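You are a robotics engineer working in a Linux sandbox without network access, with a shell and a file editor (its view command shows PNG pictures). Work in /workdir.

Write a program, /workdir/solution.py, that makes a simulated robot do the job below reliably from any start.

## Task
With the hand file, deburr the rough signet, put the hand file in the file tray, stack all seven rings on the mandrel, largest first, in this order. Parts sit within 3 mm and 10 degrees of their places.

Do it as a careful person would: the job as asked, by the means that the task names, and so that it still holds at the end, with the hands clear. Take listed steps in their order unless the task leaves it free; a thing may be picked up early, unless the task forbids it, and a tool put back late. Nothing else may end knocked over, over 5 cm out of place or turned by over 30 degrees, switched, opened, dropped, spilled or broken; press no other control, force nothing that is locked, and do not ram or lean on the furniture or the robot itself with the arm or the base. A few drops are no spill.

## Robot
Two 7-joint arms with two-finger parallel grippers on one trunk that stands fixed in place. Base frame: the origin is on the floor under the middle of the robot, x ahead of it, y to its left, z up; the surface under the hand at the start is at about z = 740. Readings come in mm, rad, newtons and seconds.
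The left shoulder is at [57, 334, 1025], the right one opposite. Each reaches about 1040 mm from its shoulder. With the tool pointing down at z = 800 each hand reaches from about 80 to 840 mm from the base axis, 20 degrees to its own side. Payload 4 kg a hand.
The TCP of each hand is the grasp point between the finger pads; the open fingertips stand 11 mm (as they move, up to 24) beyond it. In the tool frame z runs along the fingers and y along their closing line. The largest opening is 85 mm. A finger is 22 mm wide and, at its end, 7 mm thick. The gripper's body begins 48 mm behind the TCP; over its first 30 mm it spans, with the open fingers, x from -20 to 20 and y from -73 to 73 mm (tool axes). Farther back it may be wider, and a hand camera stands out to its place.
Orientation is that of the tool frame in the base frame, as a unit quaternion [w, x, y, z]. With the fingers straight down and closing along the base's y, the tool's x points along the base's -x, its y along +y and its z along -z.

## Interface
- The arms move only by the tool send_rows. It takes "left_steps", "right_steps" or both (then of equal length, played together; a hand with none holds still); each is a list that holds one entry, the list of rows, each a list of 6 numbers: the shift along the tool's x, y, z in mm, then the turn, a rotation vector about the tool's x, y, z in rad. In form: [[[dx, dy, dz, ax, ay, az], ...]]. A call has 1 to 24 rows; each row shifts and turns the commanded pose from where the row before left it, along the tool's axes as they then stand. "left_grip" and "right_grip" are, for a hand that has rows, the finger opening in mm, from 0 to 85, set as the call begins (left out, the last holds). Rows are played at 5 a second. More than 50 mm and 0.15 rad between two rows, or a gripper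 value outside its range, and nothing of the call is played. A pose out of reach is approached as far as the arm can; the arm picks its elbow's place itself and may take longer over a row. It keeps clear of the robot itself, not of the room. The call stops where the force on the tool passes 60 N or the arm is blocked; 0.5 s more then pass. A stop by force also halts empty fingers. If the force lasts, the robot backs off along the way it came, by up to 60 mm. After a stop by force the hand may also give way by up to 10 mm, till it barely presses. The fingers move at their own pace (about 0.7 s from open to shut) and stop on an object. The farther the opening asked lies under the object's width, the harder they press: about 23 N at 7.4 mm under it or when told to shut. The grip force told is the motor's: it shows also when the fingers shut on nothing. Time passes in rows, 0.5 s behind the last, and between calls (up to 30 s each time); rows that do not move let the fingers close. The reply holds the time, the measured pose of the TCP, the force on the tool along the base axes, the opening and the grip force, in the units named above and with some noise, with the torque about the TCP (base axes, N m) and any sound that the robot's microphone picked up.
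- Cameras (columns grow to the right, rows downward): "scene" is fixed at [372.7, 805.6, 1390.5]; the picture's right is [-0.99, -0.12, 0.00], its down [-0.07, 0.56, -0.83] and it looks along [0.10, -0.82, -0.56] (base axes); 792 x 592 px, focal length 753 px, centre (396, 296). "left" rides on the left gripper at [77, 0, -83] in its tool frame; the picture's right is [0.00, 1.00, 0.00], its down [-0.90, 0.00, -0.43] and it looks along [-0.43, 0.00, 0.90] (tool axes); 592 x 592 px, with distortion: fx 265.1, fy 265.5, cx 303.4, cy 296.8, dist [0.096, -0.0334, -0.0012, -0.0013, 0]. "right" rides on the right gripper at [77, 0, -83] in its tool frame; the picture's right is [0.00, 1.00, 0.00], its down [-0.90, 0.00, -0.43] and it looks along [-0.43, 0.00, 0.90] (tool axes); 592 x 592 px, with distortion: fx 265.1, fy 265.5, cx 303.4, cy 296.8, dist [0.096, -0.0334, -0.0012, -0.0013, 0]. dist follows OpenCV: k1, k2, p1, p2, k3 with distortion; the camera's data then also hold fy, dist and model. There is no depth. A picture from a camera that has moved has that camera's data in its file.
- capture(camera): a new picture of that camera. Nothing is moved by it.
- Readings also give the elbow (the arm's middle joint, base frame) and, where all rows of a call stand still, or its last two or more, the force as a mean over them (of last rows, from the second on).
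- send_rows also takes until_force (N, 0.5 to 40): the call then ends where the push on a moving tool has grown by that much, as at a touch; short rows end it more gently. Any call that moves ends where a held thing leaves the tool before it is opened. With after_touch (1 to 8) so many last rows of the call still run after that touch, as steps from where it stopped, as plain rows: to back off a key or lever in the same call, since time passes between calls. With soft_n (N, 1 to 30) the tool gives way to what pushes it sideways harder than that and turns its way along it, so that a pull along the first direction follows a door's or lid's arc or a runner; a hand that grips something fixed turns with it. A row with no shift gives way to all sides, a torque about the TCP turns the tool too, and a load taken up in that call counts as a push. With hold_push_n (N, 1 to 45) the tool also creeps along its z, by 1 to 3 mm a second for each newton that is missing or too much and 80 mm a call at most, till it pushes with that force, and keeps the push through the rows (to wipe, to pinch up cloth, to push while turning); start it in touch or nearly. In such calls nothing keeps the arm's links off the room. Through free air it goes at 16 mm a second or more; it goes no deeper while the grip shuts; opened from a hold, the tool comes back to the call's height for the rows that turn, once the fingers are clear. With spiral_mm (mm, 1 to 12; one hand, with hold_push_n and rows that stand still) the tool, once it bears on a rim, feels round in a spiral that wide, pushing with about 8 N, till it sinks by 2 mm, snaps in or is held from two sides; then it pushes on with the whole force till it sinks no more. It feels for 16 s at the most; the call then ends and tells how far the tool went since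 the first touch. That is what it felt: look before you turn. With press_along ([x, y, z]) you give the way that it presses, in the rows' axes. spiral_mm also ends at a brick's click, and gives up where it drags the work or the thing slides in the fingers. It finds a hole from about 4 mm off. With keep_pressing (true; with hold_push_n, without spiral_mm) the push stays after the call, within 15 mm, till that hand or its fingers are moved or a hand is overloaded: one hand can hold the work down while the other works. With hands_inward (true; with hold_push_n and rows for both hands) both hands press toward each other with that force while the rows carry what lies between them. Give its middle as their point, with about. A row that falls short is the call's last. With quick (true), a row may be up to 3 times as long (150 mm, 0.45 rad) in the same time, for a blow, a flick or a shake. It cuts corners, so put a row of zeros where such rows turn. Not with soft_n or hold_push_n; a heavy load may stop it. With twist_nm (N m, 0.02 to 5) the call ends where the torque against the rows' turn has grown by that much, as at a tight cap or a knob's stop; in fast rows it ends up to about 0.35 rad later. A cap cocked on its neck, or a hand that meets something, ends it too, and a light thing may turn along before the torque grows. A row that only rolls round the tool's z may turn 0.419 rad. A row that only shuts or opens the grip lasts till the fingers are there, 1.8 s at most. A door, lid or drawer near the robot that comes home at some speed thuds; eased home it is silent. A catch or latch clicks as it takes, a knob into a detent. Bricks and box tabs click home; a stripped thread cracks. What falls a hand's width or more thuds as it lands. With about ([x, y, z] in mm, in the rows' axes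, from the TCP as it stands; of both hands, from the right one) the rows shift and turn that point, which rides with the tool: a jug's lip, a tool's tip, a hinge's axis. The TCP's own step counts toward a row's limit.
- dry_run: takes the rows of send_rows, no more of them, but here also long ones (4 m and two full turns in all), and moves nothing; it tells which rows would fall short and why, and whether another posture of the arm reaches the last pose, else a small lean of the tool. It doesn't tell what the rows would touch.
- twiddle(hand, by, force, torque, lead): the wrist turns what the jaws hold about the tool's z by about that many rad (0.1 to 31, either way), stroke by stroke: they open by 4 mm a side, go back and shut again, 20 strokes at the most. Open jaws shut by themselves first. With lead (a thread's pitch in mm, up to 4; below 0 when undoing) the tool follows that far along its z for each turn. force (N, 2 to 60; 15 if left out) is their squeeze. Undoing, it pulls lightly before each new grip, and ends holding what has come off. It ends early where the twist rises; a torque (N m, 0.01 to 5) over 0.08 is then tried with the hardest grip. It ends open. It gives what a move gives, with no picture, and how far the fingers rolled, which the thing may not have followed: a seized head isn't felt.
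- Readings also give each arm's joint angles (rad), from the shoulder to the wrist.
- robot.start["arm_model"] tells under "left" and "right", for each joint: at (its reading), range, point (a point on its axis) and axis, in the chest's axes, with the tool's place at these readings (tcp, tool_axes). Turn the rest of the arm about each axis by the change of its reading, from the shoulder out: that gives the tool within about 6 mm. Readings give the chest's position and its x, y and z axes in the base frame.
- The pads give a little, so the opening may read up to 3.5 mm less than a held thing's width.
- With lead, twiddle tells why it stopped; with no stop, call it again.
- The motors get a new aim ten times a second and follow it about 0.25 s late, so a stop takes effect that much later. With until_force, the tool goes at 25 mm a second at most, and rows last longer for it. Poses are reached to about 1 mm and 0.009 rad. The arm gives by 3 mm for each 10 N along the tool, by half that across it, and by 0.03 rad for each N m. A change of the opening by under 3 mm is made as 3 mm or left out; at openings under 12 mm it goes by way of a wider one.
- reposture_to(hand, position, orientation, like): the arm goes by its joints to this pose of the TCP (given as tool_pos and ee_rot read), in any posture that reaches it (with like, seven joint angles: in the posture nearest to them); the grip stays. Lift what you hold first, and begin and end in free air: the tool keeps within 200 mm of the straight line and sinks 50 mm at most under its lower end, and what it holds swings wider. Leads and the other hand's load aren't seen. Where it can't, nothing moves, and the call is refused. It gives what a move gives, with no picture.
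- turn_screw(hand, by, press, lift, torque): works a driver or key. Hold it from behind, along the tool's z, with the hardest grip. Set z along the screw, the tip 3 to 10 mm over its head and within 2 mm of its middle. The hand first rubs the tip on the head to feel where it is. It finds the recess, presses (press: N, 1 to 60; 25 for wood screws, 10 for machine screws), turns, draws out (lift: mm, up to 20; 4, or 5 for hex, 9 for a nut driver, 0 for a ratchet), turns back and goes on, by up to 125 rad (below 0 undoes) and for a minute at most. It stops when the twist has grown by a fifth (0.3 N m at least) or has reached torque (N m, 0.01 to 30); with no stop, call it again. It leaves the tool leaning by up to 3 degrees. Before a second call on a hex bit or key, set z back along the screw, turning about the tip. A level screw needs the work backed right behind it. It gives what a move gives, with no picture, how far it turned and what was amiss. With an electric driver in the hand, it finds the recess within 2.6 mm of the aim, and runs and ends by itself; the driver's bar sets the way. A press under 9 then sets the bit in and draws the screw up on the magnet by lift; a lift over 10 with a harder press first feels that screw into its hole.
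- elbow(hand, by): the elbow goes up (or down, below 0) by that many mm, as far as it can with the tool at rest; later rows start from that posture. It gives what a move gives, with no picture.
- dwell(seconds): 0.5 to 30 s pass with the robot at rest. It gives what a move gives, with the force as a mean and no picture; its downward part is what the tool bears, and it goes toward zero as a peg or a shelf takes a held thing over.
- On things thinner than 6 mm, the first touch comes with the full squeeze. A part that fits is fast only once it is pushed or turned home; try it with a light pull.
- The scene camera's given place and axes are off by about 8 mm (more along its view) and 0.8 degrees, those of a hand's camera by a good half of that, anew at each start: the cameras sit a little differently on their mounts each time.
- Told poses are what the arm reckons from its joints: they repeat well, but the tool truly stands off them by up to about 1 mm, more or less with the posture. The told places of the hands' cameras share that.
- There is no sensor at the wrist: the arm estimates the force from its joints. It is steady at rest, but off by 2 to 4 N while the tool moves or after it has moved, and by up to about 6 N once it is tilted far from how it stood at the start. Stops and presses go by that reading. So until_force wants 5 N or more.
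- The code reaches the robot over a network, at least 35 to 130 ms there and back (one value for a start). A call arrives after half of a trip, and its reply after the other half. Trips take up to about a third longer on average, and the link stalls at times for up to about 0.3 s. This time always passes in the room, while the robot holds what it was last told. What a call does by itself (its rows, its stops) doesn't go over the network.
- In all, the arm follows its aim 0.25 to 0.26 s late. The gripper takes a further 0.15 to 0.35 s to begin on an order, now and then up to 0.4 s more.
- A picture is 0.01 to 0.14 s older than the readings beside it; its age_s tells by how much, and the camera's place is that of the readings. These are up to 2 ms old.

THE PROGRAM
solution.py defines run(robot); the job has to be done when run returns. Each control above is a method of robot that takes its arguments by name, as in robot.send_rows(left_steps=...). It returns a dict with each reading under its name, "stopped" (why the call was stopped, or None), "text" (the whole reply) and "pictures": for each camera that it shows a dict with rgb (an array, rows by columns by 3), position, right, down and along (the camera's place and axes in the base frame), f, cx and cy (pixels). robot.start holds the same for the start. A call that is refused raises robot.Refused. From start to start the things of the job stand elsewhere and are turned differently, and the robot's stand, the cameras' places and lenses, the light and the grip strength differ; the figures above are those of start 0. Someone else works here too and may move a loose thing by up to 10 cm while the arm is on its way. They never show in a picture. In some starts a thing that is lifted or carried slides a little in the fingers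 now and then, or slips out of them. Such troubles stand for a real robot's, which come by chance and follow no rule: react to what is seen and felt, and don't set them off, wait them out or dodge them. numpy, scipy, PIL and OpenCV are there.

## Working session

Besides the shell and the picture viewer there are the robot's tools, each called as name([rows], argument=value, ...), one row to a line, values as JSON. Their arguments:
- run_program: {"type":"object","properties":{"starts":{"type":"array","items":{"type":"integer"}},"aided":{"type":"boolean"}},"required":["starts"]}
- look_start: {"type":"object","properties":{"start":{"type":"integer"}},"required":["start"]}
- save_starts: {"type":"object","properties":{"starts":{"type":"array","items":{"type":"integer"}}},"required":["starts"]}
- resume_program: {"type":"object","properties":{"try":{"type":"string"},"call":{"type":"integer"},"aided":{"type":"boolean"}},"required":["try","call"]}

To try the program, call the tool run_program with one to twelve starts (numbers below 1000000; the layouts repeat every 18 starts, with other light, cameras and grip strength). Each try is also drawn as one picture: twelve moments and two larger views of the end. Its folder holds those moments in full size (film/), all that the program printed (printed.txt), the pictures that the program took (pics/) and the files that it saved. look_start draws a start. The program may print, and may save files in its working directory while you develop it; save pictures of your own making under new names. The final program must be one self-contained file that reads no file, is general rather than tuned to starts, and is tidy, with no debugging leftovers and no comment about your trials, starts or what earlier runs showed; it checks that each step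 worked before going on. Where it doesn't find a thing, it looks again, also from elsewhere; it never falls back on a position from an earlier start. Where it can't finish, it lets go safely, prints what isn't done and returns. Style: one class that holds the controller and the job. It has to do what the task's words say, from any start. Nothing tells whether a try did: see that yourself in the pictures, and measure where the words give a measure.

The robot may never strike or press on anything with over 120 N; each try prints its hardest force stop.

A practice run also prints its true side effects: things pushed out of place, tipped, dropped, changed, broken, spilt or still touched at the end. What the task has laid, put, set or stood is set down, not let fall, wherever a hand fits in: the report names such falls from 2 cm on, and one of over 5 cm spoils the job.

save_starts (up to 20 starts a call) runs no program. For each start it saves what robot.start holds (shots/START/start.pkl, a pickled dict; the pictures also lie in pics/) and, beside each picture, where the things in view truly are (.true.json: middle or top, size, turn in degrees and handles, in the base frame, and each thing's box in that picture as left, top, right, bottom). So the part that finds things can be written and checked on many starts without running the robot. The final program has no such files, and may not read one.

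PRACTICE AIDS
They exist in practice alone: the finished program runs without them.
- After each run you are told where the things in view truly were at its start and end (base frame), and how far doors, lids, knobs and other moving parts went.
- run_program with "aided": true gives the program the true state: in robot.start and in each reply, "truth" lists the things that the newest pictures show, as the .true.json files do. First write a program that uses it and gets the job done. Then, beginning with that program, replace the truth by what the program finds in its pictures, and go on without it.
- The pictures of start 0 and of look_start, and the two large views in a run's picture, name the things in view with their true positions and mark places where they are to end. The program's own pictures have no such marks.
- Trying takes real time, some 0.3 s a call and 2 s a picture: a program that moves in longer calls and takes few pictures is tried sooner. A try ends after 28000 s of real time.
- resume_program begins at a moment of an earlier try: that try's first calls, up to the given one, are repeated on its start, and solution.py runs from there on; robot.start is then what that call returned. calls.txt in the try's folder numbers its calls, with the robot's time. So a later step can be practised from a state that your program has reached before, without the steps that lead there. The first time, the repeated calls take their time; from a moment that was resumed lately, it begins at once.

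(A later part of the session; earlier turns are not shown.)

run_program(starts=[0,2,5,16,7,8], aided=true)

```text
start 0: the program ran to its end; ended at 1542 s after 1018 calls; force stops 0; side effects: none; picture: runs/035_start0/film.png
truly, at the start (base frame, mm): hand file middle [629.0, -117.0, 748.0], turned -138.0 degrees; rough signet middle [664.0, 37.0, 745.0], turned 29.0 degrees; file tray top [380.0, 40.0, 744.0], turned -90.0 degrees; filigree ring middle [596.0, 136.0, 745.0], turned 130.0 degrees; filigree ring middle [534.0, 32.0, 745.0], turned -98.0 degrees; filigree ring middle [555.0, 230.0, 745.0], turned 15.0 degrees; plain band middle [557.0, 279.0, 745.0], turned -51.0 degrees; filigree ring middle [601.0, 311.0, 745.0], turned -15.0 degrees; filigree ring middle [608.0, 185.0, 745.0], turned -68.0 degrees; brooch case middle [470.0, 365.0, 754.0], turned -84.0 degrees; file tray middle [380.0, 40.0, 747.0], turned -90.0 degrees; casket lid middle [525.0, -325.0, 756.0], turned -2.0 degrees; tin middle [570.0, 365.0, 752.0], turned -90.0 degrees; teal box lid flap middle [510.0, 439.0, 741.0], turned to 0.0 degrees (shut 90.0, open 0.0)
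truly, at the end (base frame, mm): hand file middle [381.0, 40.0, 752.0], turned -90.0 degrees; rough signet middle [585.0, 59.0, 796.0], turned -90.0 degrees; file tray top [380.0, 40.0, 744.0], turned -90.0 degrees; filigree ring middle [585.0, 60.0, 767.0], turned 125.0 degrees; filigree ring middle [585.0, 60.0, 782.0], turned -175.0 degrees; filigree ring middle [585.0, 60.0, 810.0], turned 9.0 degrees; plain band middle [585.0, 60.0, 824.0], turned -35.0 degrees; filigree ring middle [585.0, 60.0, 838.0], turned -26.0 degrees; filigree ring middle [585.0, 60.0, 852.0], turned -82.0 degrees; file tray middle [380.0, 40.0, 747.0], turned -90.0 degrees; casket lid middle [525.0, -325.0, 756.0], turned -2.0 degrees; brooch case middle [470.0, 365.0, 754.0], turned -84.0 degrees; teal box lid flap middle [510.0, 439.0, 741.0], turned to 0.0 degrees (shut 90.0, open 0.0); teal box lid middle [510.0, 540.0, 741.0], turned to 0.0 degrees (shut 90.0, open 0.0); tin middle [570.0, 365.0, 752.0], turned -90.0 degrees; velvet liner middle [520.0, -438.0, 754.0], turned 1.0 degrees
truly, parts that move: teal box lid flap turns from 90 (shut) to 0 (open) degrees: 0 at the start, 0 to 0 on the way, 0 at the end; teal box right lid wing turns from 90 (shut) to 0 (open) degrees: 0 at the start, 0 to 0 on the way, 0 at the end; teal box lid turns from 90 (shut) to 0 (open) degrees: 0 at the start, 0 to 0 on the way, 0 at the end; teal box right back ear turns from 90 (shut) to 0 (open) degrees: 0 at the start, 0 to 0 on the way, 0 at the end; teal box left lid wing turns from 90 (shut) to 0 (open) degrees: 0 at the start, 0 to 0 on the way, 0 at the end
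................................................................................................................................................................................................................................................................................................................................................................................................................................................................................................................................................................................................................................................................................................................................................................................................................................................................................................................................................................................................................................................................................................................................................................................................................................................................................................................................................................................................................................................................................................................................................................................................................................................................................................................................................................................................................................................................................................................................................................................................................................................................................................................................................................................................................................................................................................................................................................................................................................................................................................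...................................................................................................

start 2: the program ran to its end; ended at 490 s after 310 calls; force stops 0; side effects: none; picture: runs/035_start2/film.png
truly, at the start (base frame, mm): hand file middle [537.0, -173.0, 748.0], turned -164.0 degrees; rough signet middle [350.0, 134.0, 745.0], turned 168.0 degrees; file tray top [380.0, -110.0, 744.0], turned -90.0 degrees; filigree ring middle [487.0, -252.0, 745.0], turned 13.0 degrees; filigree ring middle [608.0, -6.0, 745.0], turned 64.0 degrees; filigree ring middle [541.0, 2.0, 745.0], turned -121.0 degrees; plain band middle [657.0, -82.0, 745.0], turned -32.0 degrees; filigree ring middle [567.0, 86.0, 745.0], turned -30.0 degrees; filigree ring middle [663.0, -1.0, 745.0], turned 43.0 degrees; brooch case middle [470.0, 215.0, 754.0], turned -84.0 degrees; tin middle [570.0, 215.0, 752.0], turned -90.0 degrees; teal box lid flap middle [510.0, 289.0, 741.0], turned to 0.0 degrees (shut 90.0, open 0.0); teal box lid middle [510.0, 390.0, 741.0], turned to 0.0 degrees (shut 90.0, open 0.0); file tray middle [380.0, -110.0, 747.0], turned -90.0 degrees; teal box left lid wing middle [629.0, 387.0, 741.0], turned to 0.0 degrees (shut 90.0, open 0.0); teal box right lid wing middle [391.0, 387.0, 741.0], turned to 0.0 degrees (shut 90.0, open 0.0)
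truly, at the end (base frame, mm): hand file middle [381.0, -110.0, 752.0], turned -90.0 degrees; rough signet middle [585.0, -90.0, 796.0], turned -89.0 degrees; file tray top [380.0, -110.0, 744.0], turned -90.0 degrees; filigree ring middle [585.0, -90.0, 767.0], turned 8.0 degrees; filigree ring middle [585.0, -90.0, 782.0], turned 53.0 degrees; filigree ring middle [585.0, -90.0, 810.0], turned -116.0 degrees; plain band middle [585.0, -90.0, 824.0], turned -51.0 degrees; filigree ring middle [585.0, -90.0, 838.0], turned -34.0 degrees; filigree ring middle [585.0, -90.0, 852.0], turned 27.0 degrees; file tray middle [380.0, -110.0, 747.0], turned -90.0 degrees; casket lid middle [525.0, -475.0, 756.0], turned -2.0 degrees; teal box right lid wing middle [391.0, 387.0, 741.0], turned to 0.0 degrees (shut 90.0, open 0.0); teal box back wall middle [510.0, 496.0, 741.0], turned to -0.0 degrees (shut 90.0, open 0.0); teal box lid middle [510.0, 390.0, 741.0], turned to 0.0 degrees (shut 90.0, open 0.0); teal box lid flap middle [510.0, 289.0, 741.0], turned to 0.0 degrees (shut 90.0, open 0.0); velvet liner middle [520.0, -588.0, 754.0], turned 1.0 degrees
truly, parts that move: teal box lid flap turns from 90 (shut) to 0 (open) degrees: 0 at the start, 0 to 0 on the way, 0 at the end; teal box lid turns from 90 (shut) to 0 (open) degrees: 0 at the start, 0 to 0 on the way, 0 at the end; teal box left lid wing turns from 90 (shut) to 0 (open) degrees: 0 at the start, 0 to 0 on the way, 0 at the end; teal box right lid wing turns from 90 (shut) to 0 (open) degrees: 0 at the start, 0 to 0 on the way, 0 at the end; teal box right back ear turns from 90 (shut) to 0 (open) degrees: 0 at the start, 0 to 0 on the way, 0 at the end; teal box back wall turns from 90 (shut) to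 0 (open) degrees: -0 at the start, -0 to -0 on the way, -0 at the end; teal box right side turns from 90 (shut) to 0 (open) degrees: 0 at the start, 0 to 0 on the way, 0 at the end; teal box left back ear turns from 90 (shut) to 0 (open) degrees: 0 at the start, 0 to 0 on the way, 0 at the end
........................................................................................................................................................................................................................................................................................................................................................................................................................................................................................................................................................................................................................................................................................................................................................................................................................................................................................................................................................................................................................................................................................................................................................................................................................................................................................................................................................................................................................................................................................................................................................................................................................................................................................................................................................................................................................................................................................................................................................................................................................................................................................................................................................................................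...........................................................................................................................................................................................................................................................................................................................................................................................................

start 5: the program ran to its end; ended at 1049 s after 711 calls; force stops 0; side effects: none; picture: runs/035_start5/film.png
truly, at the start (base frame, mm): hand file middle [521.0, -273.0, 748.0], turned -87.0 degrees; rough signet middle [687.0, 119.0, 745.0], turned 86.0 degrees; file tray top [380.0, -110.0, 744.0], turned -90.0 degrees; filigree ring middle [526.0, -14.0, 745.0], turned 77.0 degrees; filigree ring middle [587.0, -260.0, 745.0], turned -116.0 degrees; filigree ring middle [650.0, -4.0, 745.0], turned -120.0 degrees; plain band middle [591.0, 31.0, 745.0], turned -33.0 degrees; filigree ring middle [659.0, -62.0, 745.0], turned 114.0 degrees; filigree ring middle [635.0, 106.0, 745.0], turned -49.0 degrees; brooch case middle [470.0, 215.0, 754.0], turned -84.0 degrees; file tray middle [380.0, -110.0, 747.0], turned -90.0 degrees; tin middle [570.0, 215.0, 752.0], turned -90.0 degrees; teal box lid flap middle [510.0, 289.0, 741.0], turned to 0.0 degrees (shut 90.0, open 0.0); teal box right lid wing middle [391.0, 387.0, 741.0], turned to 0.0 degrees (shut 90.0, open 0.0)
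truly, at the end (base frame, mm): hand file middle [379.0, -110.0, 752.0], turned -90.0 degrees; rough signet middle [585.0, -91.0, 796.0], turned -91.0 degrees; file tray top [380.0, -110.0, 744.0], turned -90.0 degrees; filigree ring middle [585.0, -90.0, 767.0], turned 92.0 degrees; filigree ring middle [585.0, -90.0, 782.0], turned -105.0 degrees; filigree ring middle [585.0, -90.0, 810.0], turned -126.0 degrees; plain band middle [585.0, -90.0, 824.0], turned -60.0 degrees; filigree ring middle [585.0, -90.0, 838.0], turned 106.0 degrees; filigree ring middle [585.0, -90.0, 852.0], turned 0.0 degrees; file tray middle [380.0, -110.0, 747.0], turned -90.0 degrees; casket lid middle [525.0, -475.0, 756.0], turned -2.0 degrees; teal box right back ear middle [380.0, 499.0, 741.0], turned to 0.0 degrees (shut 90.0, open 0.0); teal box right lid wing middle [391.0, 387.0, 741.0], turned to 0.0 degrees (shut 90.0, open 0.0); teal box back wall middle [510.0, 496.0, 741.0], turned to -0.0 degrees (shut 90.0, open 0.0); teal box lid middle [510.0, 390.0, 741.0], turned to 0.0 degrees (shut 90.0, open 0.0); teal box right side middle [379.0, 607.0, 741.0], turned to 0.0 degrees (shut 90.0, open 0.0)
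truly, parts that move: teal box lid flap turns from 90 (shut) to 0 (open) degrees: 0 at the start, 0 to 0 on the way, 0 at the end; teal box right lid wing turns from 90 (shut) to 0 (open) degrees: 0 at the start, 0 to 0 on the way, 0 at the end; teal box right back ear turns from 90 (shut) to 0 (open) degrees: 0 at the start, 0 to 0 on the way, 0 at the end; teal box back wall turns from 90 (shut) to 0 (open) degrees: -0 at the start, -0 to -0 on the way, -0 at the end; teal box lid turns from 90 (shut) to 0 (open) degrees: 0 at the start, 0 to 0 on the way, 0 at the end; teal box right side turns from 90 (shut) to 0 (open) degrees: 0 at the start, 0 to 0 on the way, 0 at the end; teal box left lid wing turns from 90 (shut) to 0 (open) degrees: 0 at the start, 0 to 0 on the way, 0 at the end; teal box left back ear turns from 90 (shut) to 0 (open) degrees: 0 at the start, 0 to 0 on the way, 0 at the end
.........................................................................................................................................................................................................................................................................................................................................................................................................................................................................................................................................................................................................................................................................................................................................................................................................................................................................................................................................................................................................................................................................................................................................................................................................................................................................................................................................................................................................................................................................................................................................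..........................................................................................................................................................................................................................................................................................................................................................................................................................................................................................................................................................................................................................................................................................................................................................................................................................................................................................................................................................................................................................................................

start 16: the program ran to its end; ended at 514 s after 336 calls; force stops 0; side effects: none; picture: runs/035_start16/film.png
truly, at the start (base frame, mm): hand file middle [660.0, 2.0, 748.0], turned 87.0 degrees; rough signet middle [402.0, 120.0, 745.0], turned -23.0 degrees; file tray top [395.0, -98.0, 744.0], turned 103.0 degrees; filigree ring middle [501.0, -118.0, 745.0], turned -177.0 degrees; filigree ring middle [552.0, -94.0, 745.0], turned 71.0 degrees; filigree ring middle [547.0, 84.0, 745.0], turned 41.0 degrees; plain band middle [479.0, 117.0, 745.0], turned 35.0 degrees; filigree ring middle [639.0, -148.0, 745.0], turned 19.0 degrees; filigree ring middle [599.0, -119.0, 745.0], turned 85.0 degrees; brooch case middle [470.0, 265.0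, 754.0], turned -84.0 degrees; file tray middle [395.0, -98.0, 747.0], turned 103.0 degrees; tin middle [570.0, 265.0, 752.0], turned -90.0 degrees; teal box lid flap middle [510.0, 339.0, 741.0], turned to 0.0 degrees (shut 90.0, open 0.0); teal box right lid wing middle [391.0, 437.0, 741.0], turned to 0.0 degrees (shut 90.0, open 0.0); teal box lid middle [510.0, 440.0, 741.0], turned to 0.0 degrees (shut 90.0, open 0.0)
truly, at the end (base frame, mm): hand file middle [394.0, -98.0, 752.0], turned 103.0 degrees; rough signet middle [585.0, -41.0, 796.0], turned -88.0 degrees; file tray top [395.0, -98.0, 744.0], turned 103.0 degrees; filigree ring middle [585.0, -40.0, 767.0], turned 176.0 degrees; filigree ring middle [585.0, -40.0, 782.0], turned 75.0 degrees; filigree ring middle [585.0, -40.0, 810.0], turned 36.0 degrees; plain band middle [585.0, -40.0, 824.0], turned 21.0 degrees; filigree ring middle [585.0, -40.0, 838.0], turned 31.0 degrees; filigree ring middle [585.0, -40.0, 852.0], turned 90.0 degrees; file tray middle [395.0, -98.0, 747.0], turned 103.0 degrees; casket lid middle [525.0, -425.0, 756.0], turned -2.0 degrees; teal box right lid wing middle [391.0, 437.0, 741.0], turned to 0.0 degrees (shut 90.0, open 0.0); teal box right back ear middle [380.0, 549.0, 741.0], turned to 0.0 degrees (shut 90.0, open 0.0); teal box lid middle [510.0, 440.0, 741.0], turned to 0.0 degrees (shut 90.0, open 0.0); teal box back wall middle [510.0, 546.0, 741.0], turned to -0.0 degrees (shut 90.0, open 0.0); teal box lid flap middle [510.0, 339.0, 741.0], turned to 0.0 degrees (shut 90.0, open 0.0)
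truly, parts that move: teal box lid flap turns from 90 (shut) to 0 (open) degrees: 0 at the start, 0 to 0 on the way, 0 at the end; teal box right lid wing turns from 90 (shut) to 0 (open) degrees: 0 at the start, 0 to 0 on the way, 0 at the end; teal box lid turns from 90 (shut) to 0 (open) degrees: 0 at the start, 0 to 0 on the way, 0 at the end; teal box right back ear turns from 90 (shut) to 0 (open) degrees: 0 at the start, 0 to 0 on the way, 0 at the end; teal box back wall turns from 90 (shut) to 0 (open) degrees: -0 at the start, -0 to -0 on the way, -0 at the end; teal box left lid wing turns from 90 (shut) to 0 (open) degrees: 0 at the start, 0 to 0 on the way, 0 at the end; teal box right side turns from 90 (shut) to 0 (open) degrees: 0 at the start, 0 to 0 on the way, 0 at the end
...........................................................................................................................................................................................................................................................................................................................................................................................................................................................................................................................................................................................................................................................................................................................................................................................................................................................................................................................................................................................................................................................................................................................................................................................................................................................................................................................................................................................................................................................................................................................................................................................................................................................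........................................................................................................................................................................................................................................................................................................................................................................................................................................................................................................................................................................................................................................................................................................................................................................................................................................................................................................................................

start 7: the program ran to its end; ended at 1173 s after 804 calls; force stops 0; side effects: none; picture: runs/035_start7/film.png
truly, at the start (base frame, mm): hand file middle [567.0, -85.0, 748.0], turned -179.0 degrees; rough signet middle [496.0, -134.0, 745.0], turned 66.0 degrees; file tray top [380.0, -10.0, 744.0], turned -90.0 degrees; filigree ring middle [468.0, 124.0, 745.0], turned -32.0 degrees; filigree ring middle [495.0, 234.0, 745.0], turned 132.0 degrees; filigree ring middle [644.0, 116.0, 745.0], turned 65.0 degrees; plain band middle [541.0, -28.0, 745.0], turned -91.0 degrees; filigree ring middle [425.0, 184.0, 745.0], turned 79.0 degrees; filigree ring middle [596.0, 163.0, 745.0], turned -90.0 degrees; brooch case middle [470.0, 315.0, 754.0], turned -84.0 degrees; file tray middle [380.0, -10.0, 747.0], turned -90.0 degrees; tin middle [570.0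, 315.0, 752.0], turned -90.0 degrees; teal box lid flap middle [510.0, 389.0, 741.0], turned to 0.0 degrees (shut 90.0, open 0.0); casket lid middle [525.0, -375.0, 756.0], turned -2.0 degrees
truly, at the end (base frame, mm): hand file middle [379.0, -9.0, 752.0], turned -90.0 degrees; rough signet middle [585.0, 9.0, 796.0], turned -89.0 degrees; file tray top [380.0, -10.0, 744.0], turned -90.0 degrees; filigree ring middle [585.0, 10.0, 767.0], turned -47.0 degrees; filigree ring middle [585.0, 10.0, 782.0], turned 127.0 degrees; filigree ring middle [585.0, 10.0, 810.0], turned 52.0 degrees; plain band middle [585.0, 10.0, 824.0], turned -26.0 degrees; filigree ring middle [585.0, 10.0, 838.0], turned 53.0 degrees; filigree ring middle [585.0, 10.0, 852.0], turned -105.0 degrees; file tray middle [380.0, -10.0, 747.0], turned -90.0 degrees; casket lid middle [525.0, -375.0, 756.0], turned -2.0 degrees; brooch case middle [470.0, 315.0, 754.0], turned -84.0 degrees; teal box lid middle [510.0, 490.0, 741.0], turned to 0.0 degrees (shut 90.0, open 0.0); teal box lid flap middle [510.0, 389.0, 741.0], turned to 0.0 degrees (shut 90.0, open 0.0); velvet liner middle [520.0, -488.0, 754.0], turned 1.0 degrees; tin middle [570.0, 315.0, 752.0], turned -90.0 degrees
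truly, parts that move: teal box lid flap turns from 90 (shut) to 0 (open) degrees: 0 at the start, 0 to 0 on the way, 0 at the end; teal box right lid wing turns from 90 (shut) to 0 (open) degrees: 0 at the start, 0 to 0 on the way, 0 at the end; teal box lid turns from 90 (shut) to 0 (open) degrees: 0 at the start, 0 to 0 on the way, 0 at the end; teal box right back ear turns from 90 (shut) to 0 (open) degrees: 0 at the start, 0 to 0 on the way, 0 at the end; teal box back wall turns from 90 (shut) to 0 (open) degrees: -0 at the start, -0 to -0 on the way, -0 at the end; teal box left lid wing turns from 90 (shut) to 0 (open) degrees: 0 at the start, 0 to 0 on the way, 0 at the end
..........................................................................................................................................................................................................................................................................................................................................................................................................................................................................................................................................................................................................................................................................................................................................................................................................................................................................................................................................................................................................................................................................................................................................................................................................................................................................................................................................................................................................................................................................................................................................................................................................................................................................................................................................................................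.........................................................................................................................................................................................................................................................................................................................................................................................................................................................................................................................................................................................................................................................................................................................................................................................................................

start 8: the program ran to its end; ended at 908 s after 582 calls; force stops 0; side effects: none; picture: runs/035_start8/film.png
truly, at the start (base frame, mm): hand file middle [641.0, -298.0, 748.0], turned -139.0 degrees; rough signet middle [659.0, 27.0, 745.0], turned 14.0 degrees; file tray top [430.0, -160.0, 744.0], turned -90.0 degrees; filigree ring middle [709.0, -61.0, 745.0], turned -26.0 degrees; filigree ring middle [655.0, -33.0, 745.0], turned 36.0 degrees; filigree ring middle [709.0, -113.0, 745.0], turned -81.0 degrees; plain band middle [703.0, 53.0, 745.0], turned 68.0 degrees; filigree ring middle [428.0, 20.0, 745.0], turned 95.0 degrees; filigree ring middle [625.0, 68.0, 745.0], turned 67.0 degrees; file tray middle [430.0, -160.0, 747.0], turned -90.0 degrees; brooch case middle [520.0, 165.0, 754.0], turned -84.0 degrees; tin middle [620.0, 165.0, 752.0], turned -90.0 degrees; teal box lid flap middle [560.0, 239.0, 741.0], turned to 0.0 degrees (shut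 90.0, open 0.0); teal box right lid wing middle [441.0, 337.0, 741.0], turned to 0.0 degrees (shut 90.0, open 0.0)
truly, at the end (base frame, mm): hand file middle [431.0, -160.0, 752.0], turned 90.0 degrees; rough signet middle [635.0, -140.0, 796.0], turned -89.0 degrees; file tray top [430.0, -160.0, 744.0], turned -90.0 degrees; filigree ring middle [635.0, -140.0, 767.0], turned -27.0 degrees; filigree ring middle [635.0, -140.0, 782.0], turned 44.0 degrees; filigree ring middle [635.0, -140.0, 810.0], turned -81.0 degrees; plain band middle [635.0, -140.0, 824.0], turned 75.0 degrees; filigree ring middle [635.0, -140.0, 838.0], turned 54.0 degrees; filigree ring middle [635.0, -140.0, 852.0], turned 57.0 degrees; file tray middle [430.0, -160.0, 747.0], turned -90.0 degrees; casket lid middle [575.0, -525.0, 756.0], turned -2.0 degrees; teal box right back ear middle [430.0, 449.0, 741.0], turned to 0.0 degrees (shut 90.0, open 0.0); teal box right side middle [429.0, 557.0, 741.0], turned to 0.0 degrees (shut 90.0, open 0.0); teal box right lid wing middle [441.0, 337.0, 741.0], turned to 0.0 degrees (shut 90.0, open 0.0); teal box back wall middle [560.0, 446.0, 741.0], turned to -0.0 degrees (shut 90.0, open 0.0); teal box middle [560.0, 557.0, 741.0], turned 180.0 degrees
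truly, parts that move: teal box lid flap turns from 90 (shut) to 0 (open) degrees: 0 at the start, 0 to 0 on the way, 0 at the end; teal box right lid wing turns from 90 (shut) to 0 (open) degrees: 0 at the start, 0 to 0 on the way, 0 at the end; teal box right back ear turns from 90 (shut) to 0 (open) degrees: 0 at the start, 0 to 0 on the way, 0 at the end; teal box right side turns from 90 (shut) to 0 (open) degrees: 0 at the start, 0 to 0 on the way, 0 at the end; teal box back wall turns from 90 (shut) to 0 (open) degrees: -0 at the start, -0 to -0 on the way, -0 at the end; teal box lid turns from 90 (shut) to 0 (open) degrees: 0 at the start, 0 to 0 on the way, 0 at the end; teal box left lid wing turns from 90 (shut) to 0 (open) degrees: 0 at the start, 0 to 0 on the way, 0 at the end; teal box left back ear turns from 90 (shut) to 0 (open) degrees: 0 at the start, 0 to 0 on the way, 0 at the end
.........................................................................................................................................................................................................................................................................................................................................................................................................................................................................................................................................................................................................................................................................................................................................................................................................................................................................................................................................................................................................................................................................................................................................................................................................................................................................................................................................................................................................................................................................................................................................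..........................................................................................................................................................................................................................................................................................................................................................................................................................................................................................................................................................................................................................................................................................................................................................................................................................................................................................................................................................................................................................................................
```

```bash
cd /workdir && for s in 0 2 5 16 7 8; do echo "=== $s"; grep -v '^\.\.\.' runs/035_start$s/printed.txt | grep -E 'Setback|tipped|^right|nudge|stowed|mark|done|^move|^stack|felt 0|^filing|^stow' | cut -c1-150; done
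```

```text
=== 0
move 2 right [665.8  37.9 767.6  29.1  12. ] to [475.2  37.2] 90.0
Setback: the right hand was stopped: stopped in row 5 (right hand): the held thing left the tool; the commanded pose is now the measured one.
tipped 0.63@640,15,t90,y35 0.16@360,152,t30,y255 0.12@716,-154,t90,y75 0.09@564,-398,t30,y270
nudge right [606.5  11.3 777.7  60.   50. ] [634.7   1.1 777.7  60.   50. ]
tipped 0.60@654,17,t90,y30 0.10@716,-158,t90,y30 0.14@464,343,t90,y105 0.10@356,-5,t30,y30
right 2 left [ 654.    16.8  765.8 -150.     0. ]
move 2 left [ 449.   239.9  765.8 -150.8    0. ] to [475.2  37.2] 0.0
filing [663.  -87.1 765.8  41.7   0. ] -42.0 180 0.0
  mark -0.02
  mark 0.12
Setback: the right hand's load no longer sits in the fingers as it did.
filing [686.  -68.1 765.8  41.9   0. ] -33.0 180 0.0
  mark 0.02
  mark 0.2
Setback: the right hand's load no longer sits in the fingers as it did.
filing [635.3 -44.5 765.8  44.3   0. ] -42.0 180 0.0
  mark 0.13
  mark -0.02
Setback: the right hand's load no longer sits in the fingers as it did.
stow right [380.1  75.5 772.1  90.   20. ]
 stowed (array([-0.1,  1.3]), np.float64(179.89250725874228))
stack 0 left [593.4 143.2 767.9 -70.   33. ] -75.0
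stack 1 left [527.2  31.8 767.9   0.   33. ] -75.0
stack 2 left [478.2  30.5 781.9  95.9  33. ] -90.0
Setback: the left hand was stopped: stopped in row 20 (left hand): the held thing left the tool; the commanded pose is now the measured one.
 stowed (array([-0.1,  1.5]), np.float64(179.97786446528818))
stack 2 left [527.2  46.1 767.9  -1.1  33. ] -90.0
stack 3 left [553.  237.3 767.9 -70.   33. ] -75.0
stack 4 left [554.3 285.4 767.9 -70.   33. ] -75.0
Setback: a ring is no longer as it was seen.
 stowed (array([0.1, 1.3]), np.float64(179.95256218704588))
stack 4 right [523.7 318.  767.9  60.   33. ] 75.0
stack 5 left [597.3 317.1 767.9 -60.   33. ] -75.0
stack 6 left [603.9 191.3 767.9 -60.   33. ] -75.0
 stowed (array([-0.1,  1.4]), np.float64(179.96997678335703))
The job is done.
=== 2
move 2 right [350.4 134.6 765.8 168.1   0. ] to [ 493.1 -112.6] 108.0
filing [ 606.8 -263.3  765.8   15.5    0. ] -42.0 180 0.0
  mark 0.27
  mark -0.04
  mark -0.05
stow right [379.9 -65.6 769.8  90.    0. ]
 stowed (array([0.2, 1.2]), np.float64(-179.82545719021073))
stack 0 right [ 485.6 -258.6  767.9   80.    33. ] 75.0
stack 1 left [605.4   1.1 767.9 -70.   33. ] -75.0
stack 2 right [ 491.6 -103.6  781.9  -68.5   33. ] 90.0
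stack 3 left [539.2   9.6 767.9 -80.   33. ] -75.0
stack 4 right [657.2 -88.3 767.9  90.   33. ] 75.0
stack 5 right [565.9  79.8 767.9  80.   33. ] 75.0
stack 6 left [658.7   6.4 767.9 -60.   33. ] -75.0
 stowed (array([0.5, 1.2]), np.float64(-179.74642624898775))
The job is done.
=== 5
move 2 left [686.4 126.2 767.9 -97.   33. ] to [ 482.9 -111.6] -81.0
filing [ 517.4 -227.5  765.8   93.1    0. ] -42.0 180 0.0
  mark 0.52
Setback: the left hand's load no longer sits in the fingers as it did.
filing [ 517.7 -224.6  765.8   92.7    0. ] -42.0 180 0.0
  mark -0.12
  mark -0.13
  mark -0.17
stow right [378.9 -65.3 769.8  90.    0. ]
 stowed (array([-5.8, -0.4]), np.float64(-179.73440092798722))
stow left [378.9 -64.6 771.6 -90.1  12. ]
 stowed (array([-0.2, -0.6]), np.float64(179.53586247071883))
stack 0 left [524.6  -5.3 767.9 -90.   33. ] -75.0
 felt 0.0 26.7 26.7
stack 1 right [ 581.7 -265.9  767.9   60.    33. ] 75.0
Setback: the right hand was stopped: stopped in row 6 (right hand): the held thing left the tool; the commanded pose is now the measured one.
 stowed (array([-0.1, -0.8]), np.float64(179.7244988179511))
stack 1 right [ 579.3 -181.8  767.9   70.    33. ] 75.0
stack 2 right [ 479.6 -110.2  781.9  -82.8   33. ] 90.0
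stack 3 left [646.    3.3 767.9 -70.   33. ] -75.0
stack 4 left [587.2  39.  767.9 -70.   33. ] -75.0
Setback: the left hand was stopped: stopped in row 5 (left hand): the held thing left the tool; the commanded pose is now the measured one.
 stowed (array([-0. , -0.8]), np.float64(179.6602871844338))
stack 4 left [586.6  13.1 767.9 -80.   33. ] -75.0
stack 5 left [655.4 -54.7 767.9 -70.   33. ] -75.0
stack 6 left [631.2 113.5 767.9 -70.   33. ] -75.0
Setback: the left hand was stopped: stopped in row 4 (left hand): the held thing left the tool; the commanded pose is now the measured one.
tipped 0.39@623,96,t90,y95 0.32@805,-304,t90,y90 0.30@751,-304,t90,y85 0.27@774,-304,t90,y90
 stowed (array([-0.2, -0.8]), np.float64(179.62785437054765))
right 6 left [623.2  94.2 767.6 -85.   12. ]
 stowed (array([ 0. , -0.8]), np.float64(179.69906321328415))
stack 6 right [465.3  85.8 767.9  90.   33. ] 75.0
 stowed (array([-0.1, -0.8]), np.float64(179.67259881574535))
The job is done.
=== 16
move 0 left [ 501.6 -117.4  768.2  -80.    22. ] to [534.5 169.1] -80.0
move 2 left [ 401.7  117.1  767.6 -112.5   12. ] to [484.5 -63.9] 9.0
filing [658.2 -50.7 768.2  86.8  25. ] -42.0 0 25.0
  mark 0.45
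  mark -0.12
  mark -0.15
stow right [ 406.6 -149.7  772.2  102.6   25. ]
 stowed (array([-3.5,  0.5]), np.float64(0.3517768742371459))
stow right [ 404.3 -138.9  769.8  102.6    0. ]
 stowed (array([0.3, 0.3]), np.float64(-0.06513822858278218))
stack 0 right [533.2 161.9 767.9  80.   33. ] 75.0
stack 1 right [ 550.  -102.3  767.9   70.    33. ] 75.0
stack 2 right [483.4 -57.6 781.9 -79.7  33. ] 90.0
stack 3 left [545.3  89.8 767.9 -70.   33. ] -75.0
 felt 0.0 22.4 22.36
stack 4 right [479.3 108.2 767.9  90.   33. ] 75.0
stack 5 right [ 636.  -156.3  767.9   60.    33. ] 75.0
stack 6 right [ 596.5 -127.8  767.9   70.    33. ] 75.0
 stowed (array([0.2, 0.4]), np.float64(-0.017427207363994057))
The job is done.
=== 7
move 2 right [ 494.4 -133.2  765.8   64.9    0. ] to [483.1 -11.5] 90.0
filing [610.8 -83.7 765.8   0.7   0. ] -42.0 180 0.0
Setback: the right hand was stopped: stopped in row 5 (right hand): the held thing left the tool; the commanded pose is now the measured one.
filing [623.5 -89.4 767.6 -15.8  12. ] -42.0 0 12.0
Setback: the right hand was stopped: stopped in row 13 (right hand): the held thing left the tool; the commanded pose is now the measured one.
filing [ 532.4 -197.2  765.8   38.9    0. ] -42.0 180 0.0
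  mark 0.54
  mark -0.05
Setback: the right hand's load no longer sits in the fingers as it did.
filing [ 562.7 -171.9  765.8   38.8    0. ] -42.0 180 0.0
  mark -0.07
  mark -0.13
stow right [379.   34.4 769.8  90.    0. ]
 stowed (array([-12.8,  -0. ]), np.float64(-179.5612520136002))
stow left [378.9  29.8 769.8 -90.    0. ]
 stowed (array([-0.1, -0.5]), np.float64(179.62100554385233))
stack 0 right [466.9 117.4 767.9  90.   33. ] 75.0
stack 1 right [492.3 227.1 767.9  80.   33. ] 75.0
stack 2 left [479.8 -16.4 781.9  83.3  33. ] -90.0
stack 3 left [639.6 122.6 767.9 -60.   33. ] -75.0
stack 4 right [533.1 -28.2 767.9  10.   33. ] 75.0
stack 5 right [424.8 176.9 767.9 100.   33. ] 75.0
stack 6 left [591.4 169.4 767.9 -60.   33. ] -75.0
 stowed None
Setback: the tray was not found.
Setback: the file is no longer as it was seen.
Setback: the file is no longer as it was seen.
Setback: the file is no longer as it was seen.
stow right [378.8  25.5 772.1  90.1  20. ]
 stowed (array([-0.9, -0.7]), np.float64(179.69346720695478))
The job is done.
=== 8
move 2 right [650.4  25.8 767.9  14.   33. ] to [ 532.6 -162.4] 90.0
filing [ 674.1 -268.9  765.8   40.9    0. ] -42.0 180 0.0
  mark 0.52
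Setback: the left hand's load no longer sits in the fingers as it did.
filing [ 674.3 -268.6  765.8   41.2    0. ] -42.0 180 0.0
  mark 0.53
Setback: the right hand was stopped: stopped in row 2 (right hand): the held thing left the tool; the commanded pose is now the measured one.
filing [ 528.8 -341.3  767.6   87.6   12. ] -42.0 0 12.0
  mark 0.36
Setback: the left hand's load no longer sits in the fingers as it did.
move 2 right [ 533.5 -170.1  781.6   87.1   12. ] to [ 532.6 -162.4] 90.0
filing [ 529.7 -341.1  767.6   87.5   12. ] -42.0 0 12.0
  mark 0.31
  mark -0.05
  mark -0.15
stow right [ 429.8 -204.9  771.6   90.    12. ]
 stowed (array([-2.8, -1.2]), np.float64(0.29658728125150446))
stow right [ 429.3 -199.6  769.8   90.1    0. ]
 stowed (array([ 0.8, -1.6]), np.float64(-0.33532808935405))
stack 0 left [705.1 -54.3 767.9 -60.   33. ] -60.0
stack 1 left [651.7 -25.5 767.9 -70.   33. ] -60.0
 felt 0.0 25.4 25.24
stack 2 right [ 533.2 -153.5  781.9  -89.1   33. ] 90.0
stack 3 left [ 704.8 -105.9  767.9  -60.    33. ] -60.0
stack 4 right [697.8  48.  767.9  50.   33. ] 60.0
stack 5 right [429.1  13.8 767.9 100.   33. ] 60.0
stack 6 right [622.5  61.9 767.9  70.   33. ] 60.0
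 stowed (array([ 0.6, -1.5]), np.float64(-0.2831343734616496))
The job is done.
```

```bash
cd /workdir && grep -v '^\.\.\.' runs/035_start0/printed.txt | sed -n 1,135p | cut -c1-170
```

```text
-- call 0 t 0.0
cal left [-7.1 -0.4 -0.4  1.8 -0.3  0.2] 831 [584.8  60.1] [5.1 4.9 4.5]
cal right [-3.5  0.6  1.3  0.1  0.  -0.7] 908 [585.5  60.2] [5.2 5.  4.6]
rings 0:0.98@596,136 1:0.99@535,32 2:0.98@664,37 3:0.95@555,230 4:0.91@557,279 5:0.92@601,311 6:0.95@607,185
map [-101.    0.] [745.6   0. ] [380.1  40.3  90. ] [ 630.2 -116.3 -138.4] [[571. 366.]
 [470. 370.]]
-- call 47 t 58.7
move 2 right [665.8  37.9 767.6  29.1  12. ] to [475.2  37.2] 90.0
 seen [0.  0.5 1.  0.2 0.1 0.  0. ] [ 0.7 -0.4] -0.56 [ 0.6  1.   0.2  1.  -0.2  0.9  0.1]
 grip 23.2 -0.3 22.9 [-0.4  0.2  0.2  0.2 -0.1]
Setback: the right hand was stopped: stopped in row 5 (right hand): the held thing left the tool; the commanded pose is now the measured one.
-- call 54 t 81.3
tipped 0.63@640,15,t90,y35 0.16@360,152,t30,y255 0.12@716,-154,t90,y75 0.09@564,-398,t30,y270
rings 0:0.98@596,136 1:0.99@534,32 2:0.63@640,15 3:0.95@555,230 4:0.92@557,279 5:0.92@601,311 6:0.95@607,185
map [-101.    0.] [745.8   0. ] [380.1  40.4  90. ] [ 630.1 -116.4 -138.4] [[570. 366.]
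 [470. 370.]]
-- call 102 t 142.2
nudge right [606.5  11.3 777.7  60.   50. ] [634.7   1.1 777.7  60.   50. ]
-- call 107 t 163.3
tipped 0.60@654,17,t90,y30 0.10@716,-158,t90,y30 0.14@464,343,t90,y105 0.10@356,-5,t30,y30
rings 0:0.98@596,136 1:0.98@535,32 2:0.60@654,17 3:0.94@555,230 4:0.90@557,279 5:0.91@601,311 6:0.95@607,185
map [-101.    0.] [745.8   0. ] [380.   40.4  90. ] [ 629.9 -116.5 -138.3] [[569. 367.]
 [473. 370.]]
-- call 155 t 224.3
right 2 left [ 654.    16.8  765.8 -150.     0. ]
 grip 23.2 -5.8 22.8 [ 0.6 -0.5  0.9  0.   0.1]
 set True [-0.3  0.1 -1.7 -0.   0.3] [ 2.5 -3.   1.1] 23.2
-- call 167 t 260.4
rings 0:0.98@596,136 1:0.99@535,32 2:0.94@449,240 3:0.94@555,230 4:0.93@557,279 5:0.92@601,311 6:0.96@608,185
map [-101.    0.] [745.8   0. ] [380.1  40.4  90. ] [ 630.1 -116.4 -138.3] [[570. 367.]
 [470. 370.]]
-- call 214 t 320.6
move 2 left [ 449.   239.9  765.8 -150.8    0. ] to [475.2  37.2] 0.0
 seen [-0.1  0.3  0.8  0.1  0.1  0.2  0.1] [-0.1  0. ] 1.48 [-0.5  0.9 -1.1  2.   1.   1.   1.4]
 grip 24.5 1.0 22.8 [-0.4  0.1 -0.3 -0.2 -0.3]
 set True [ 1.   0.4  0.1  0.2 -0.2] [-0.5 -2.8  1. ] 24.5
-- call 227 t 350.3
filing [663.  -87.1 765.8  41.7   0. ] -42.0 180 0.0
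 file 1.0 [3.  0.3] -0.08 [ 0.2  1.1 -0.7  0.9  0.6  1.3  0.1]
 grip 17.2 0.2 22.4 [-0.4 -0.2 -0.7 -0.4  0.1]
 seen [-0.   0.6  1.   0.1  0.  -0.  -0. ] [1.1 0.8] -1.84 [-0.6  1.3 -1.1  2.   0.1  0.3  1.5]
 grip 23.2 -0.3 22.2 [-0.3  0.1  0.1 -0.3  0.1]
 burr 0 0.9 [0.  0.2]
  mark -0.02
 bout 12.32 [-0.6  1.   2. ]
  pressed [-0.  -0.1 -1.1 -0.  -0.1] [-2.1 -1.5 11.4]
  stroked [ 1.4  3.9 -3.9  0.  -0.1] [-1.8  4.2  9.7] 17.2 23.2
  stroked [ 0.9  3.4 -7.  -0.  -0.2] [-1.   3.8  8.3] 17.2 23.2
  eased [-0.3  0.6 -6.1  0.1  0.4] [-0.6 -0.4 -0.5]
  opened [-0.5 -0.  -0.6 -0.   0.4] [-0.2  0.7  0.3]
  regrip 17.2 [-0.5 -0.1 -0.5  0.1 -0.2] [ 0.   0.6 -0.2]
  stroked [ 1.6  3.3 -4.8  0.3 -0.5] [-0.4  4.1  9.7] 17.2 23.2
  eased [ 0.6 -0.3 -5.   0.1 -0.2] [-1.1  0.5 -0.1]
  opened [-0.  -0.7  1.2  0.1 -0.2] [ 0.8  0.6 -0.4]
  regrip 17.2 [ 0.9  0.7 -0.  -0.4 -0.1] [ 0.  -0.1 -0.5]
  stroked [ 2.1  3.8 -5.5 -0.1 -0.5] [0.2 3.4 9.4] 17.2 23.2
  eased [ 0.1  0.9 -5.4 -0.3 -0. ] [0.1 1.7 0.7]
  opened [ 0.2  1.  -0.2 -0.3 -0. ] [-0.9  0.5 -1.1]
  regrip 17.2 [ 0.2  0.8  0.9  0.3 -0. ] [-0.1  0.6 -0.1]
  stroked [ 1.7  3.7 -3.8  0.  -0.5] [-0.4  4.3  9. ] 17.2 23.2
  stroked [ 1.5  3.4 -7.1  0.1 -0.5] [-0.1  5.   9.7] 17.2 23.2
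  eased [ 0.6 -0.3 -7.1  0.2 -0. ] [0.7 2.4 2. ]
  opened [-0.  -0.  -2.5  0.1  0.1] [-0.4  0.6 -0.4]
  regrip 17.2 [ 0.4 -0.6  0.4  0.2  0. ] [ 0.2 -0.2  0.5]
  stroked [ 1.7  3.7 -3.8 -0.1 -0.5] [0.2 3.7 8. ] 17.2 23.2
  stroked [ 1.5  3.8 -7.   0.1 -0.5] [-0.9  4.8  8.8] 17.2 23.2
  eased [ 0.3  0.2 -7.1  0.2  0. ] [-0.7  1.2  0.7]
  opened [-0.2 -0.  -1.4  0.2  0. ] [-0.1  0.4 -0.8]
  regrip 17.2 [ 0.7  0.2 -0.3 -0.3  0. ] [-0.5  0.6  0.4]
  stroked [ 2.2  3.9 -4.5 -0.2 -0.5] [-0.1  4.5  9.1] 17.2 23.2
  eased [ 0.7  0.1 -4.5 -0.3 -0.1] [0.  1.  0.5]
  opened [ 0.5  0.2  0.4 -0.3 -0. ] [-1.2  0.6 -0.7]
  regrip 17.2 [ 0.4 -0.   0.3  0.2 -0.1] [-1.   0.4 -0.3]
  stroked [ 1.5  2.8 -5.2  0.  -0.6] [0.3 1.9 8.2] 17.2 23.2
  eased [ 0.2  0.1 -4.2 -0.  -0.3] [-0.1  0.1  0.4]
  opened [-0.3  0.9  1.3  0.1 -0.1] [-1.2  0.4 -0.3]
  regrip 17.2 [ 0.5 -0.5  0.2 -0.1  0. ] [-1.   0.7  0.8]
  stroked [ 1.4  2.4 -4.   0.2 -0.1] [-0.9  4.1 10.2] 17.2 23.2
  eased [-0.1 -0.6 -4.   0.2 -0. ] [0.4 1.  0.7]
  opened [ 0.2 -0.5  1.7 -0.4  0.1] [-0.5  0.9  0.1]
  regrip 17.2 [-0.7 -0.7 -0.   0.2 -0. ] [0.  0.9 1. ]
  stroked [ 1.6  3.9 -3.5  0.4 -0.3] [-0.5  4.5  8.9] 17.2 23.2
  stroked [ 1.7  4.1 -7.1  0.4 -0.5] [-0.9  4.4  9.3] 17.2 23.2
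  eased [-0.2 -0.  -7.   0.3 -0.1] [0.3 0.2 0.5]
  opened [-0.6 -0.3 -1.4  0.3 -0.1] [-1.5 -0.5 -0.6]
  regrip 17.2 [-0.   0.4 -0.5 -0.1  0.1] [-1.   0.1  0.4]
  stroked [ 1.7  4.3 -6.1  0.1 -0.4] [-1.7  4.3 10.2] 17.2 23.2
  eased [ 0.9  0.7 -6.4  0.1 -0. ] [-1.   1.4  1.3]
  opened [ 0.7  0.9 -1.   0.1 -0. ] [-0.8 -0.4 -0.1]
  regrip 17.2 [0.6 0.8 0.1 0.  0. ] [-0.4 -0.5  0.9]
  stroked [ 1.6  3.5 -4.6  0.  -0.2] [-2.   5.1  8.9] 17.2 23.2
  eased [-0.  -0.6 -4.7  0.1  0. ] [0.4 0.8 0.2]
  opened [-0.2 -0.8  1.5  0.1 -0. ] [-0.2 -0.1  0. ]
  regrip 17.2 [-0.1 -0.3 -0.5  0.1  0. ] [-1.3  0.4 -0.3]
  stroked [ 1.7  3.4 -6.8  0.1 -0.3] [-1.4  4.5  8.3] 17.2 23.2
  eased [ 0.5  0.5 -6.   0.1  0.3] [-1.5  0.7  0.8]
  opened [ 0.7  0.6 -1.1 -0.3  0.3] [-0.2  0.6  0.5]
  regrip 17.5 [-0.   0.7  0.2  0.2 -0.1] [-1.1  0.5  0.8]
  stroked [ 1.1  3.4 -5.7  0.1 -0.7] [-1.   5.   7.8] 17.2 23.2
  eased [-0.7 -0.4 -5.6  0.1 -0.1] [-0.6  0.6  1.7]
  opened [-0.9  0.1  0.5  0.1 -0.1] [-0.2 -0.6  0.5]
  regrip 17.2 [-1.  -0.1  0.3  0.1 -0.1] [-0.2 -0.6  0.5]
  stroked [ 1.2  3.5 -6.8  0.2 -0.2] [-0.6  3.4  7.6] 17.2 23.2
  eased [-0.  -0.4 -6.2  0.2 -0.2] [-1.   1.1  0.8]
  opened [ 0.5 -0.3 -0.2  0.2  0.2] [-1.4 -0.2 -0.2]
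  regrip 17.2 [-0.4 -0.3  0.1 -0.3 -0.3] [-0.6 -0.4  1.1]
 burr 18 0.89 [ 0.4 -0.6]
  mark 0.12
 bout 10.82 [-0.4  0.5  0.5]
  pressed [ 0.5 -0.1  0.1  0.2 -0. ] [-4.  -0.9 11.4]
  stroked [ 1.2  2.5 -4.   0.3 -0.6] [0.1 2.8 6.4] 17.2 23.2
  eased [ 0.5  0.6 -2.2  0.2 -0. ] [ 0.1  0.2 -0.2]
  opened [ 0.3  0.6  3.7  0.1 -0.1] [-0.7  0.5  0.5]
  regrip 17.2 [-0.1  0.5  0.1  0.2 -0.2] [-0.4  0.   1. ]
  stroked [ 0.5  2.6 -5.4 -0.1 -0.5] [-0.3  3.4  7.8] 17.2 23.2
  eased [-1.  -0.1 -3.7 -0.1 -0. ] [-0.1  1.2  0. ]
  opened [-0.  -0.1  2.4 -0.1 -0. ] [-1.2 -0.4  0.8]
  regrip 17.2 [-1.6 -0.5 -0.4 -0.2 -0. ] [-0.8 -1.   0.8]
  stroked [ 0.2  1.6 -7.  -0.3 -0.3] [0.1 2.7 6.6] 17.2 23.2
  eased [-0.1  0.4 -4.9 -0.3  0. ] [0.  0.7 0.2]
  opened [-0.  -0.   1.3 -0.2  0.1] [0.1 1.5 0.4]
  regrip 17.2 [-0.2  0.2 -0.7  0.2  0. ] [-0.6  0.   0.2]
  stroked [ 0.7  3.4 -7.   0.4 -0.5] [0.2 3.9 7.4] 17.2 23.2
  eased [-0.2  0.1 -5.9  0.4  0. ] [0.3 0.6 0.4]
  opened [-0.1  0.3 -0.4  0.4 -0. ] [-1.4  0.   0.4]
  regrip 17.2 [-0.1  0.4  0.2 -0.1  0. ] [-0.3 -1.1  0.4]
  stroked [ 0.7  2.6 -6.9  0.1 -0.5] [-0.7  3.9  7.8] 17.2 23.2
  eased [ 0.1  0.1 -5.5 -0.3  0. ] [ 0.  -0.3  1. ]
  opened [-0.4 -0.   0.5 -0.3 -0. ] [ 0.9 -0.4 -1. ]
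  regrip 17.2 [ 0.3 -0.  -0.1  0.2 -0. ] [0.4 0.1 0.4]
  stroked [ 1.3  2.9 -6.9  0.  -0.3] [0.8 4.  7.4] 17.2 23.2
  eased [ 0.1 -0.2 -5.6  0.1 -0.3] [-1.4  0.2  0.7]
  opened [ 0.3 -0.2 -0.1  0.1  0.2] [-0.3  0.3 -0.5]
  regrip 17.2 [ 0.3  0.3 -0.2 -0.  -0.4] [-0.1  0.1  0. ]
  stroked [ 1.3  2.3 -7.  -0.1 -0.6] [-0.4  2.4  9.5] 17.2 23.2
```

```bash
cd /workdir && cat dev/burrs.py; cat dev/top.py; cat dev/off.py; grep -v '^\.\.\.' runs/035_start7/printed.txt | tail -42 | cut -c1-200
```

```text
exec(open('/workdir/dev/off.py').read())
rows=[]
for run in sys.argv[1:]:
    K=[k for k in pickle.load(open(f'/workdir/runs/{run}/kept.pkl','rb')) if k.tag=='burr']; ims=[]
    for k in K[:8]:
        s=k.signet; m,sc=fit_held_ring(k.view,2,s.middle,s.top,s.yaw); d=turned(m-s.middle,-s.yaw); s.middle=m; mark=burr_mark(k.view,s)
        s=k.signet; P=s.middle+turned(grid([-10,0],[4.5,8],0.075),s.yaw); uv=project(k.view,at_height(P,s.top)).astype(np.float32)
        im=cv2.remap(k.view.rgb,uv[...,0],uv[...,1],cv2.INTER_CUBIC)[:120,::-1][:,:212].copy(); cv2.putText(im,f'{run[9:]} {k.bout} m{mark:.2f} s{sc:.2f} {d[0]:.1f} {d[1]:.1f}',(2,115),0,0.4,(0,255,0),1); ims.append(im)
    rows.append(np.hstack(ims+[np.zeros_like(ims[0])]*(8-len(ims))))
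cv2.imwrite('/tmp/a.png',np.vstack(rows)[...,::-1])
exec(open('/workdir/dev/off.py').read())
ims=[]
for a in sys.argv[1:]:
    run,call=a.split(':'); j,V=survey_at(run,int(call)); V=V[-18:]
    P=grid(j.mandrel.middle+[-40,-20],[150,190],0.6); c=mosaic(V,at_height(P,751.)); im=np.clip(np.exp(np.nan_to_num(c)+np.array([5.2,5.0,4.7])),0,255).astype(np.uint8)[::-1,::-1].copy()
    px=lambda p:(int((P[-1,-1,1]-p[1])/0.6),int((P[-1,-1,0]-p[0])/0.6))
    for r in j.rings.values(): cv2.putText(im,str(r.size),px(r.middle),0,0.4,(0,255,0),1)
    f=j.file; cv2.putText(im,f'{a} '+(f'pitch {f.pitch} floor {f.floor:.0f}' if f else 'no file'),(4,14),0,0.5,(0,255,0),1)
    ims.append(im)
while len(ims)%2: ims.append(np.zeros_like(ims[0]))
cv2.imwrite('/tmp/a.png',np.vstack([np.hstack(ims[i:i+2]) for i in range(0,len(ims),2)])[...,::-1])
import json,glob,sys,time,pickle
from PIL import Image
exec(''.join(open('/workdir/dev/'+f).read() for f in ('p1_geo.py','p2_vis.py','dbg.py','p3_ctl.py')))
np.set_printoptions(precision=2,suppress=True,linewidth=200)
def load_views(run,hand,first=0,n=9):
    out=[]
    for f in sorted(glob.glob(f'/workdir/runs/{run}/pics/*_{hand}.png'))[1:][first:first+n]:
        p=json.load(open(f[:-4]+'.json')); p['rgb']=np.array(Image.open(f).convert('RGB')); out.append(make_view(p))
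    return out
def prep(V):
    m,a=calibrate(V); w=np.nanmedian(mosaic(V, at_height(grid([560, 40], 130, 4), TABLE)), axis=(0, 1))
    for v in V: v.wood=w
    return m,a
def survey_at(run,call):
    """Views of the survey in the step that begins at this call, and the controller's state after it."""
    S=pickle.load(open(f'/workdir/runs/{run}/states.pkl','rb')); later=[c for c in S if c!="first" and c>call]; end=min(later) if later else 10**6
    j=Jeweller(SimpleNamespace(start={})); vars(j).update(S[end if later else call][1]); V=[]
    caps=[int(l.split()[0]) for l in open(f'/workdir/runs/{run}/calls.txt') if 'capture' in l]
    for n,f in zip(caps,sorted(glob.glob(f'/workdir/runs/{run}/pics/*.png'),key=lambda f:int(f.split('/')[-1].split('_')[0]))[3:]):
        hand=f[:-4].split('_')[-1]
        if call<n<=end:
            p=json.load(open(f[:-4]+'.json')); p['rgb']=np.array(Image.open(f).convert('RGB')); v=make_view(p,j.offset[hand]); remount(v,j.mount[hand]); v.wood=j.wood[hand]; V.append(v)
    return j,V
-- call 561 t 838.9
stack 6 left [591.4 169.4 767.9 -60.   33. ] -75.0
 seen [1.] [ 0.  -0.3] 0.0 [-0.5  1.  -1.   1.8  0.9  0.3  0.3]
 grip 17.9 -0.14 23.9 [ 0.9 -0.3  0.2  0.1 -0. ]
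 inhand 17.9 0.45 [-0.3 -2. ] base 0.48 [-0.4 -0.7] [-0.3  1.  -1.2  1.6  0.7  0.7  0.4]
 seat True 0.5 [0.3 0.3] [ 2.3 -1.4  0.6] 17.9
-- call 576 t 862.2
 stowed None
-- call 580 t 865.9
Setback: the tray was not found.
-- call 580 t 865.9
rings
map [-101.    1.] [757.6   0. ] [378.9  -9.7  90. ] [378.4  -9.9 -90.3] [[572. 319.]
 [468. 319.]]
-- call 628 t 927.6
 file 0.96 [9.2 0.4] -0.09 [ 0.5  0.6 -0.4  1.8  0.4  0.8  0.5]
Setback: the file is no longer as it was seen.
-- call 633 t 941.4
rings
map [-101.    1.] [757.4   0. ] [379.   -9.6  90. ] [378.5  -9.9 -90.2] [[573. 318.]
 [470. 319.]]
-- call 680 t 998.5
 file 0.93 [-10.3   0.2] -0.16 [ 0.5  0.6 -0.4  1.8  0.3  0.8  0.5]
Setback: the file is no longer as it was seen.
-- call 685 t 1011.7
rings
map [-101.    1.] [757.6   0. ] [378.9  -9.7  90. ] [378.3 -10.1 -90.2] [[573. 318.]
 [468. 319.]]
-- call 732 t 1069.2
 file 0.98 [-11.    0.6] -0.13 [ 0.5  0.6 -0.4  1.8  0.3  0.8  0.5]
Setback: the file is no longer as it was seen.
-- call 736 t 1081.5
rings
map [-101.    1.] [757.8   0. ] [378.9  -9.6  90.1] [378.2 -10.1 -90.2] [[573. 318.]
 [469. 320.]]
-- call 784 t 1140.3
 file 0.98 [1.5 0.2] -0.09 [ 0.1  0.7 -0.8  1.9  0.5  0.5  0.4]
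 grip 17.1 0.1 23.8 [0.6 0.2 0.7 0.2 0.1]
stow right [378.8  25.5 772.1  90.1  20. ]
 set True [ 0.5  0.4  0.4 -0.1  0. ] [-0.4  2.2  2.1] 17.1
 stowed (array([-0.9, -0.7]), np.float64(179.69346720695478))
The job is done.
```

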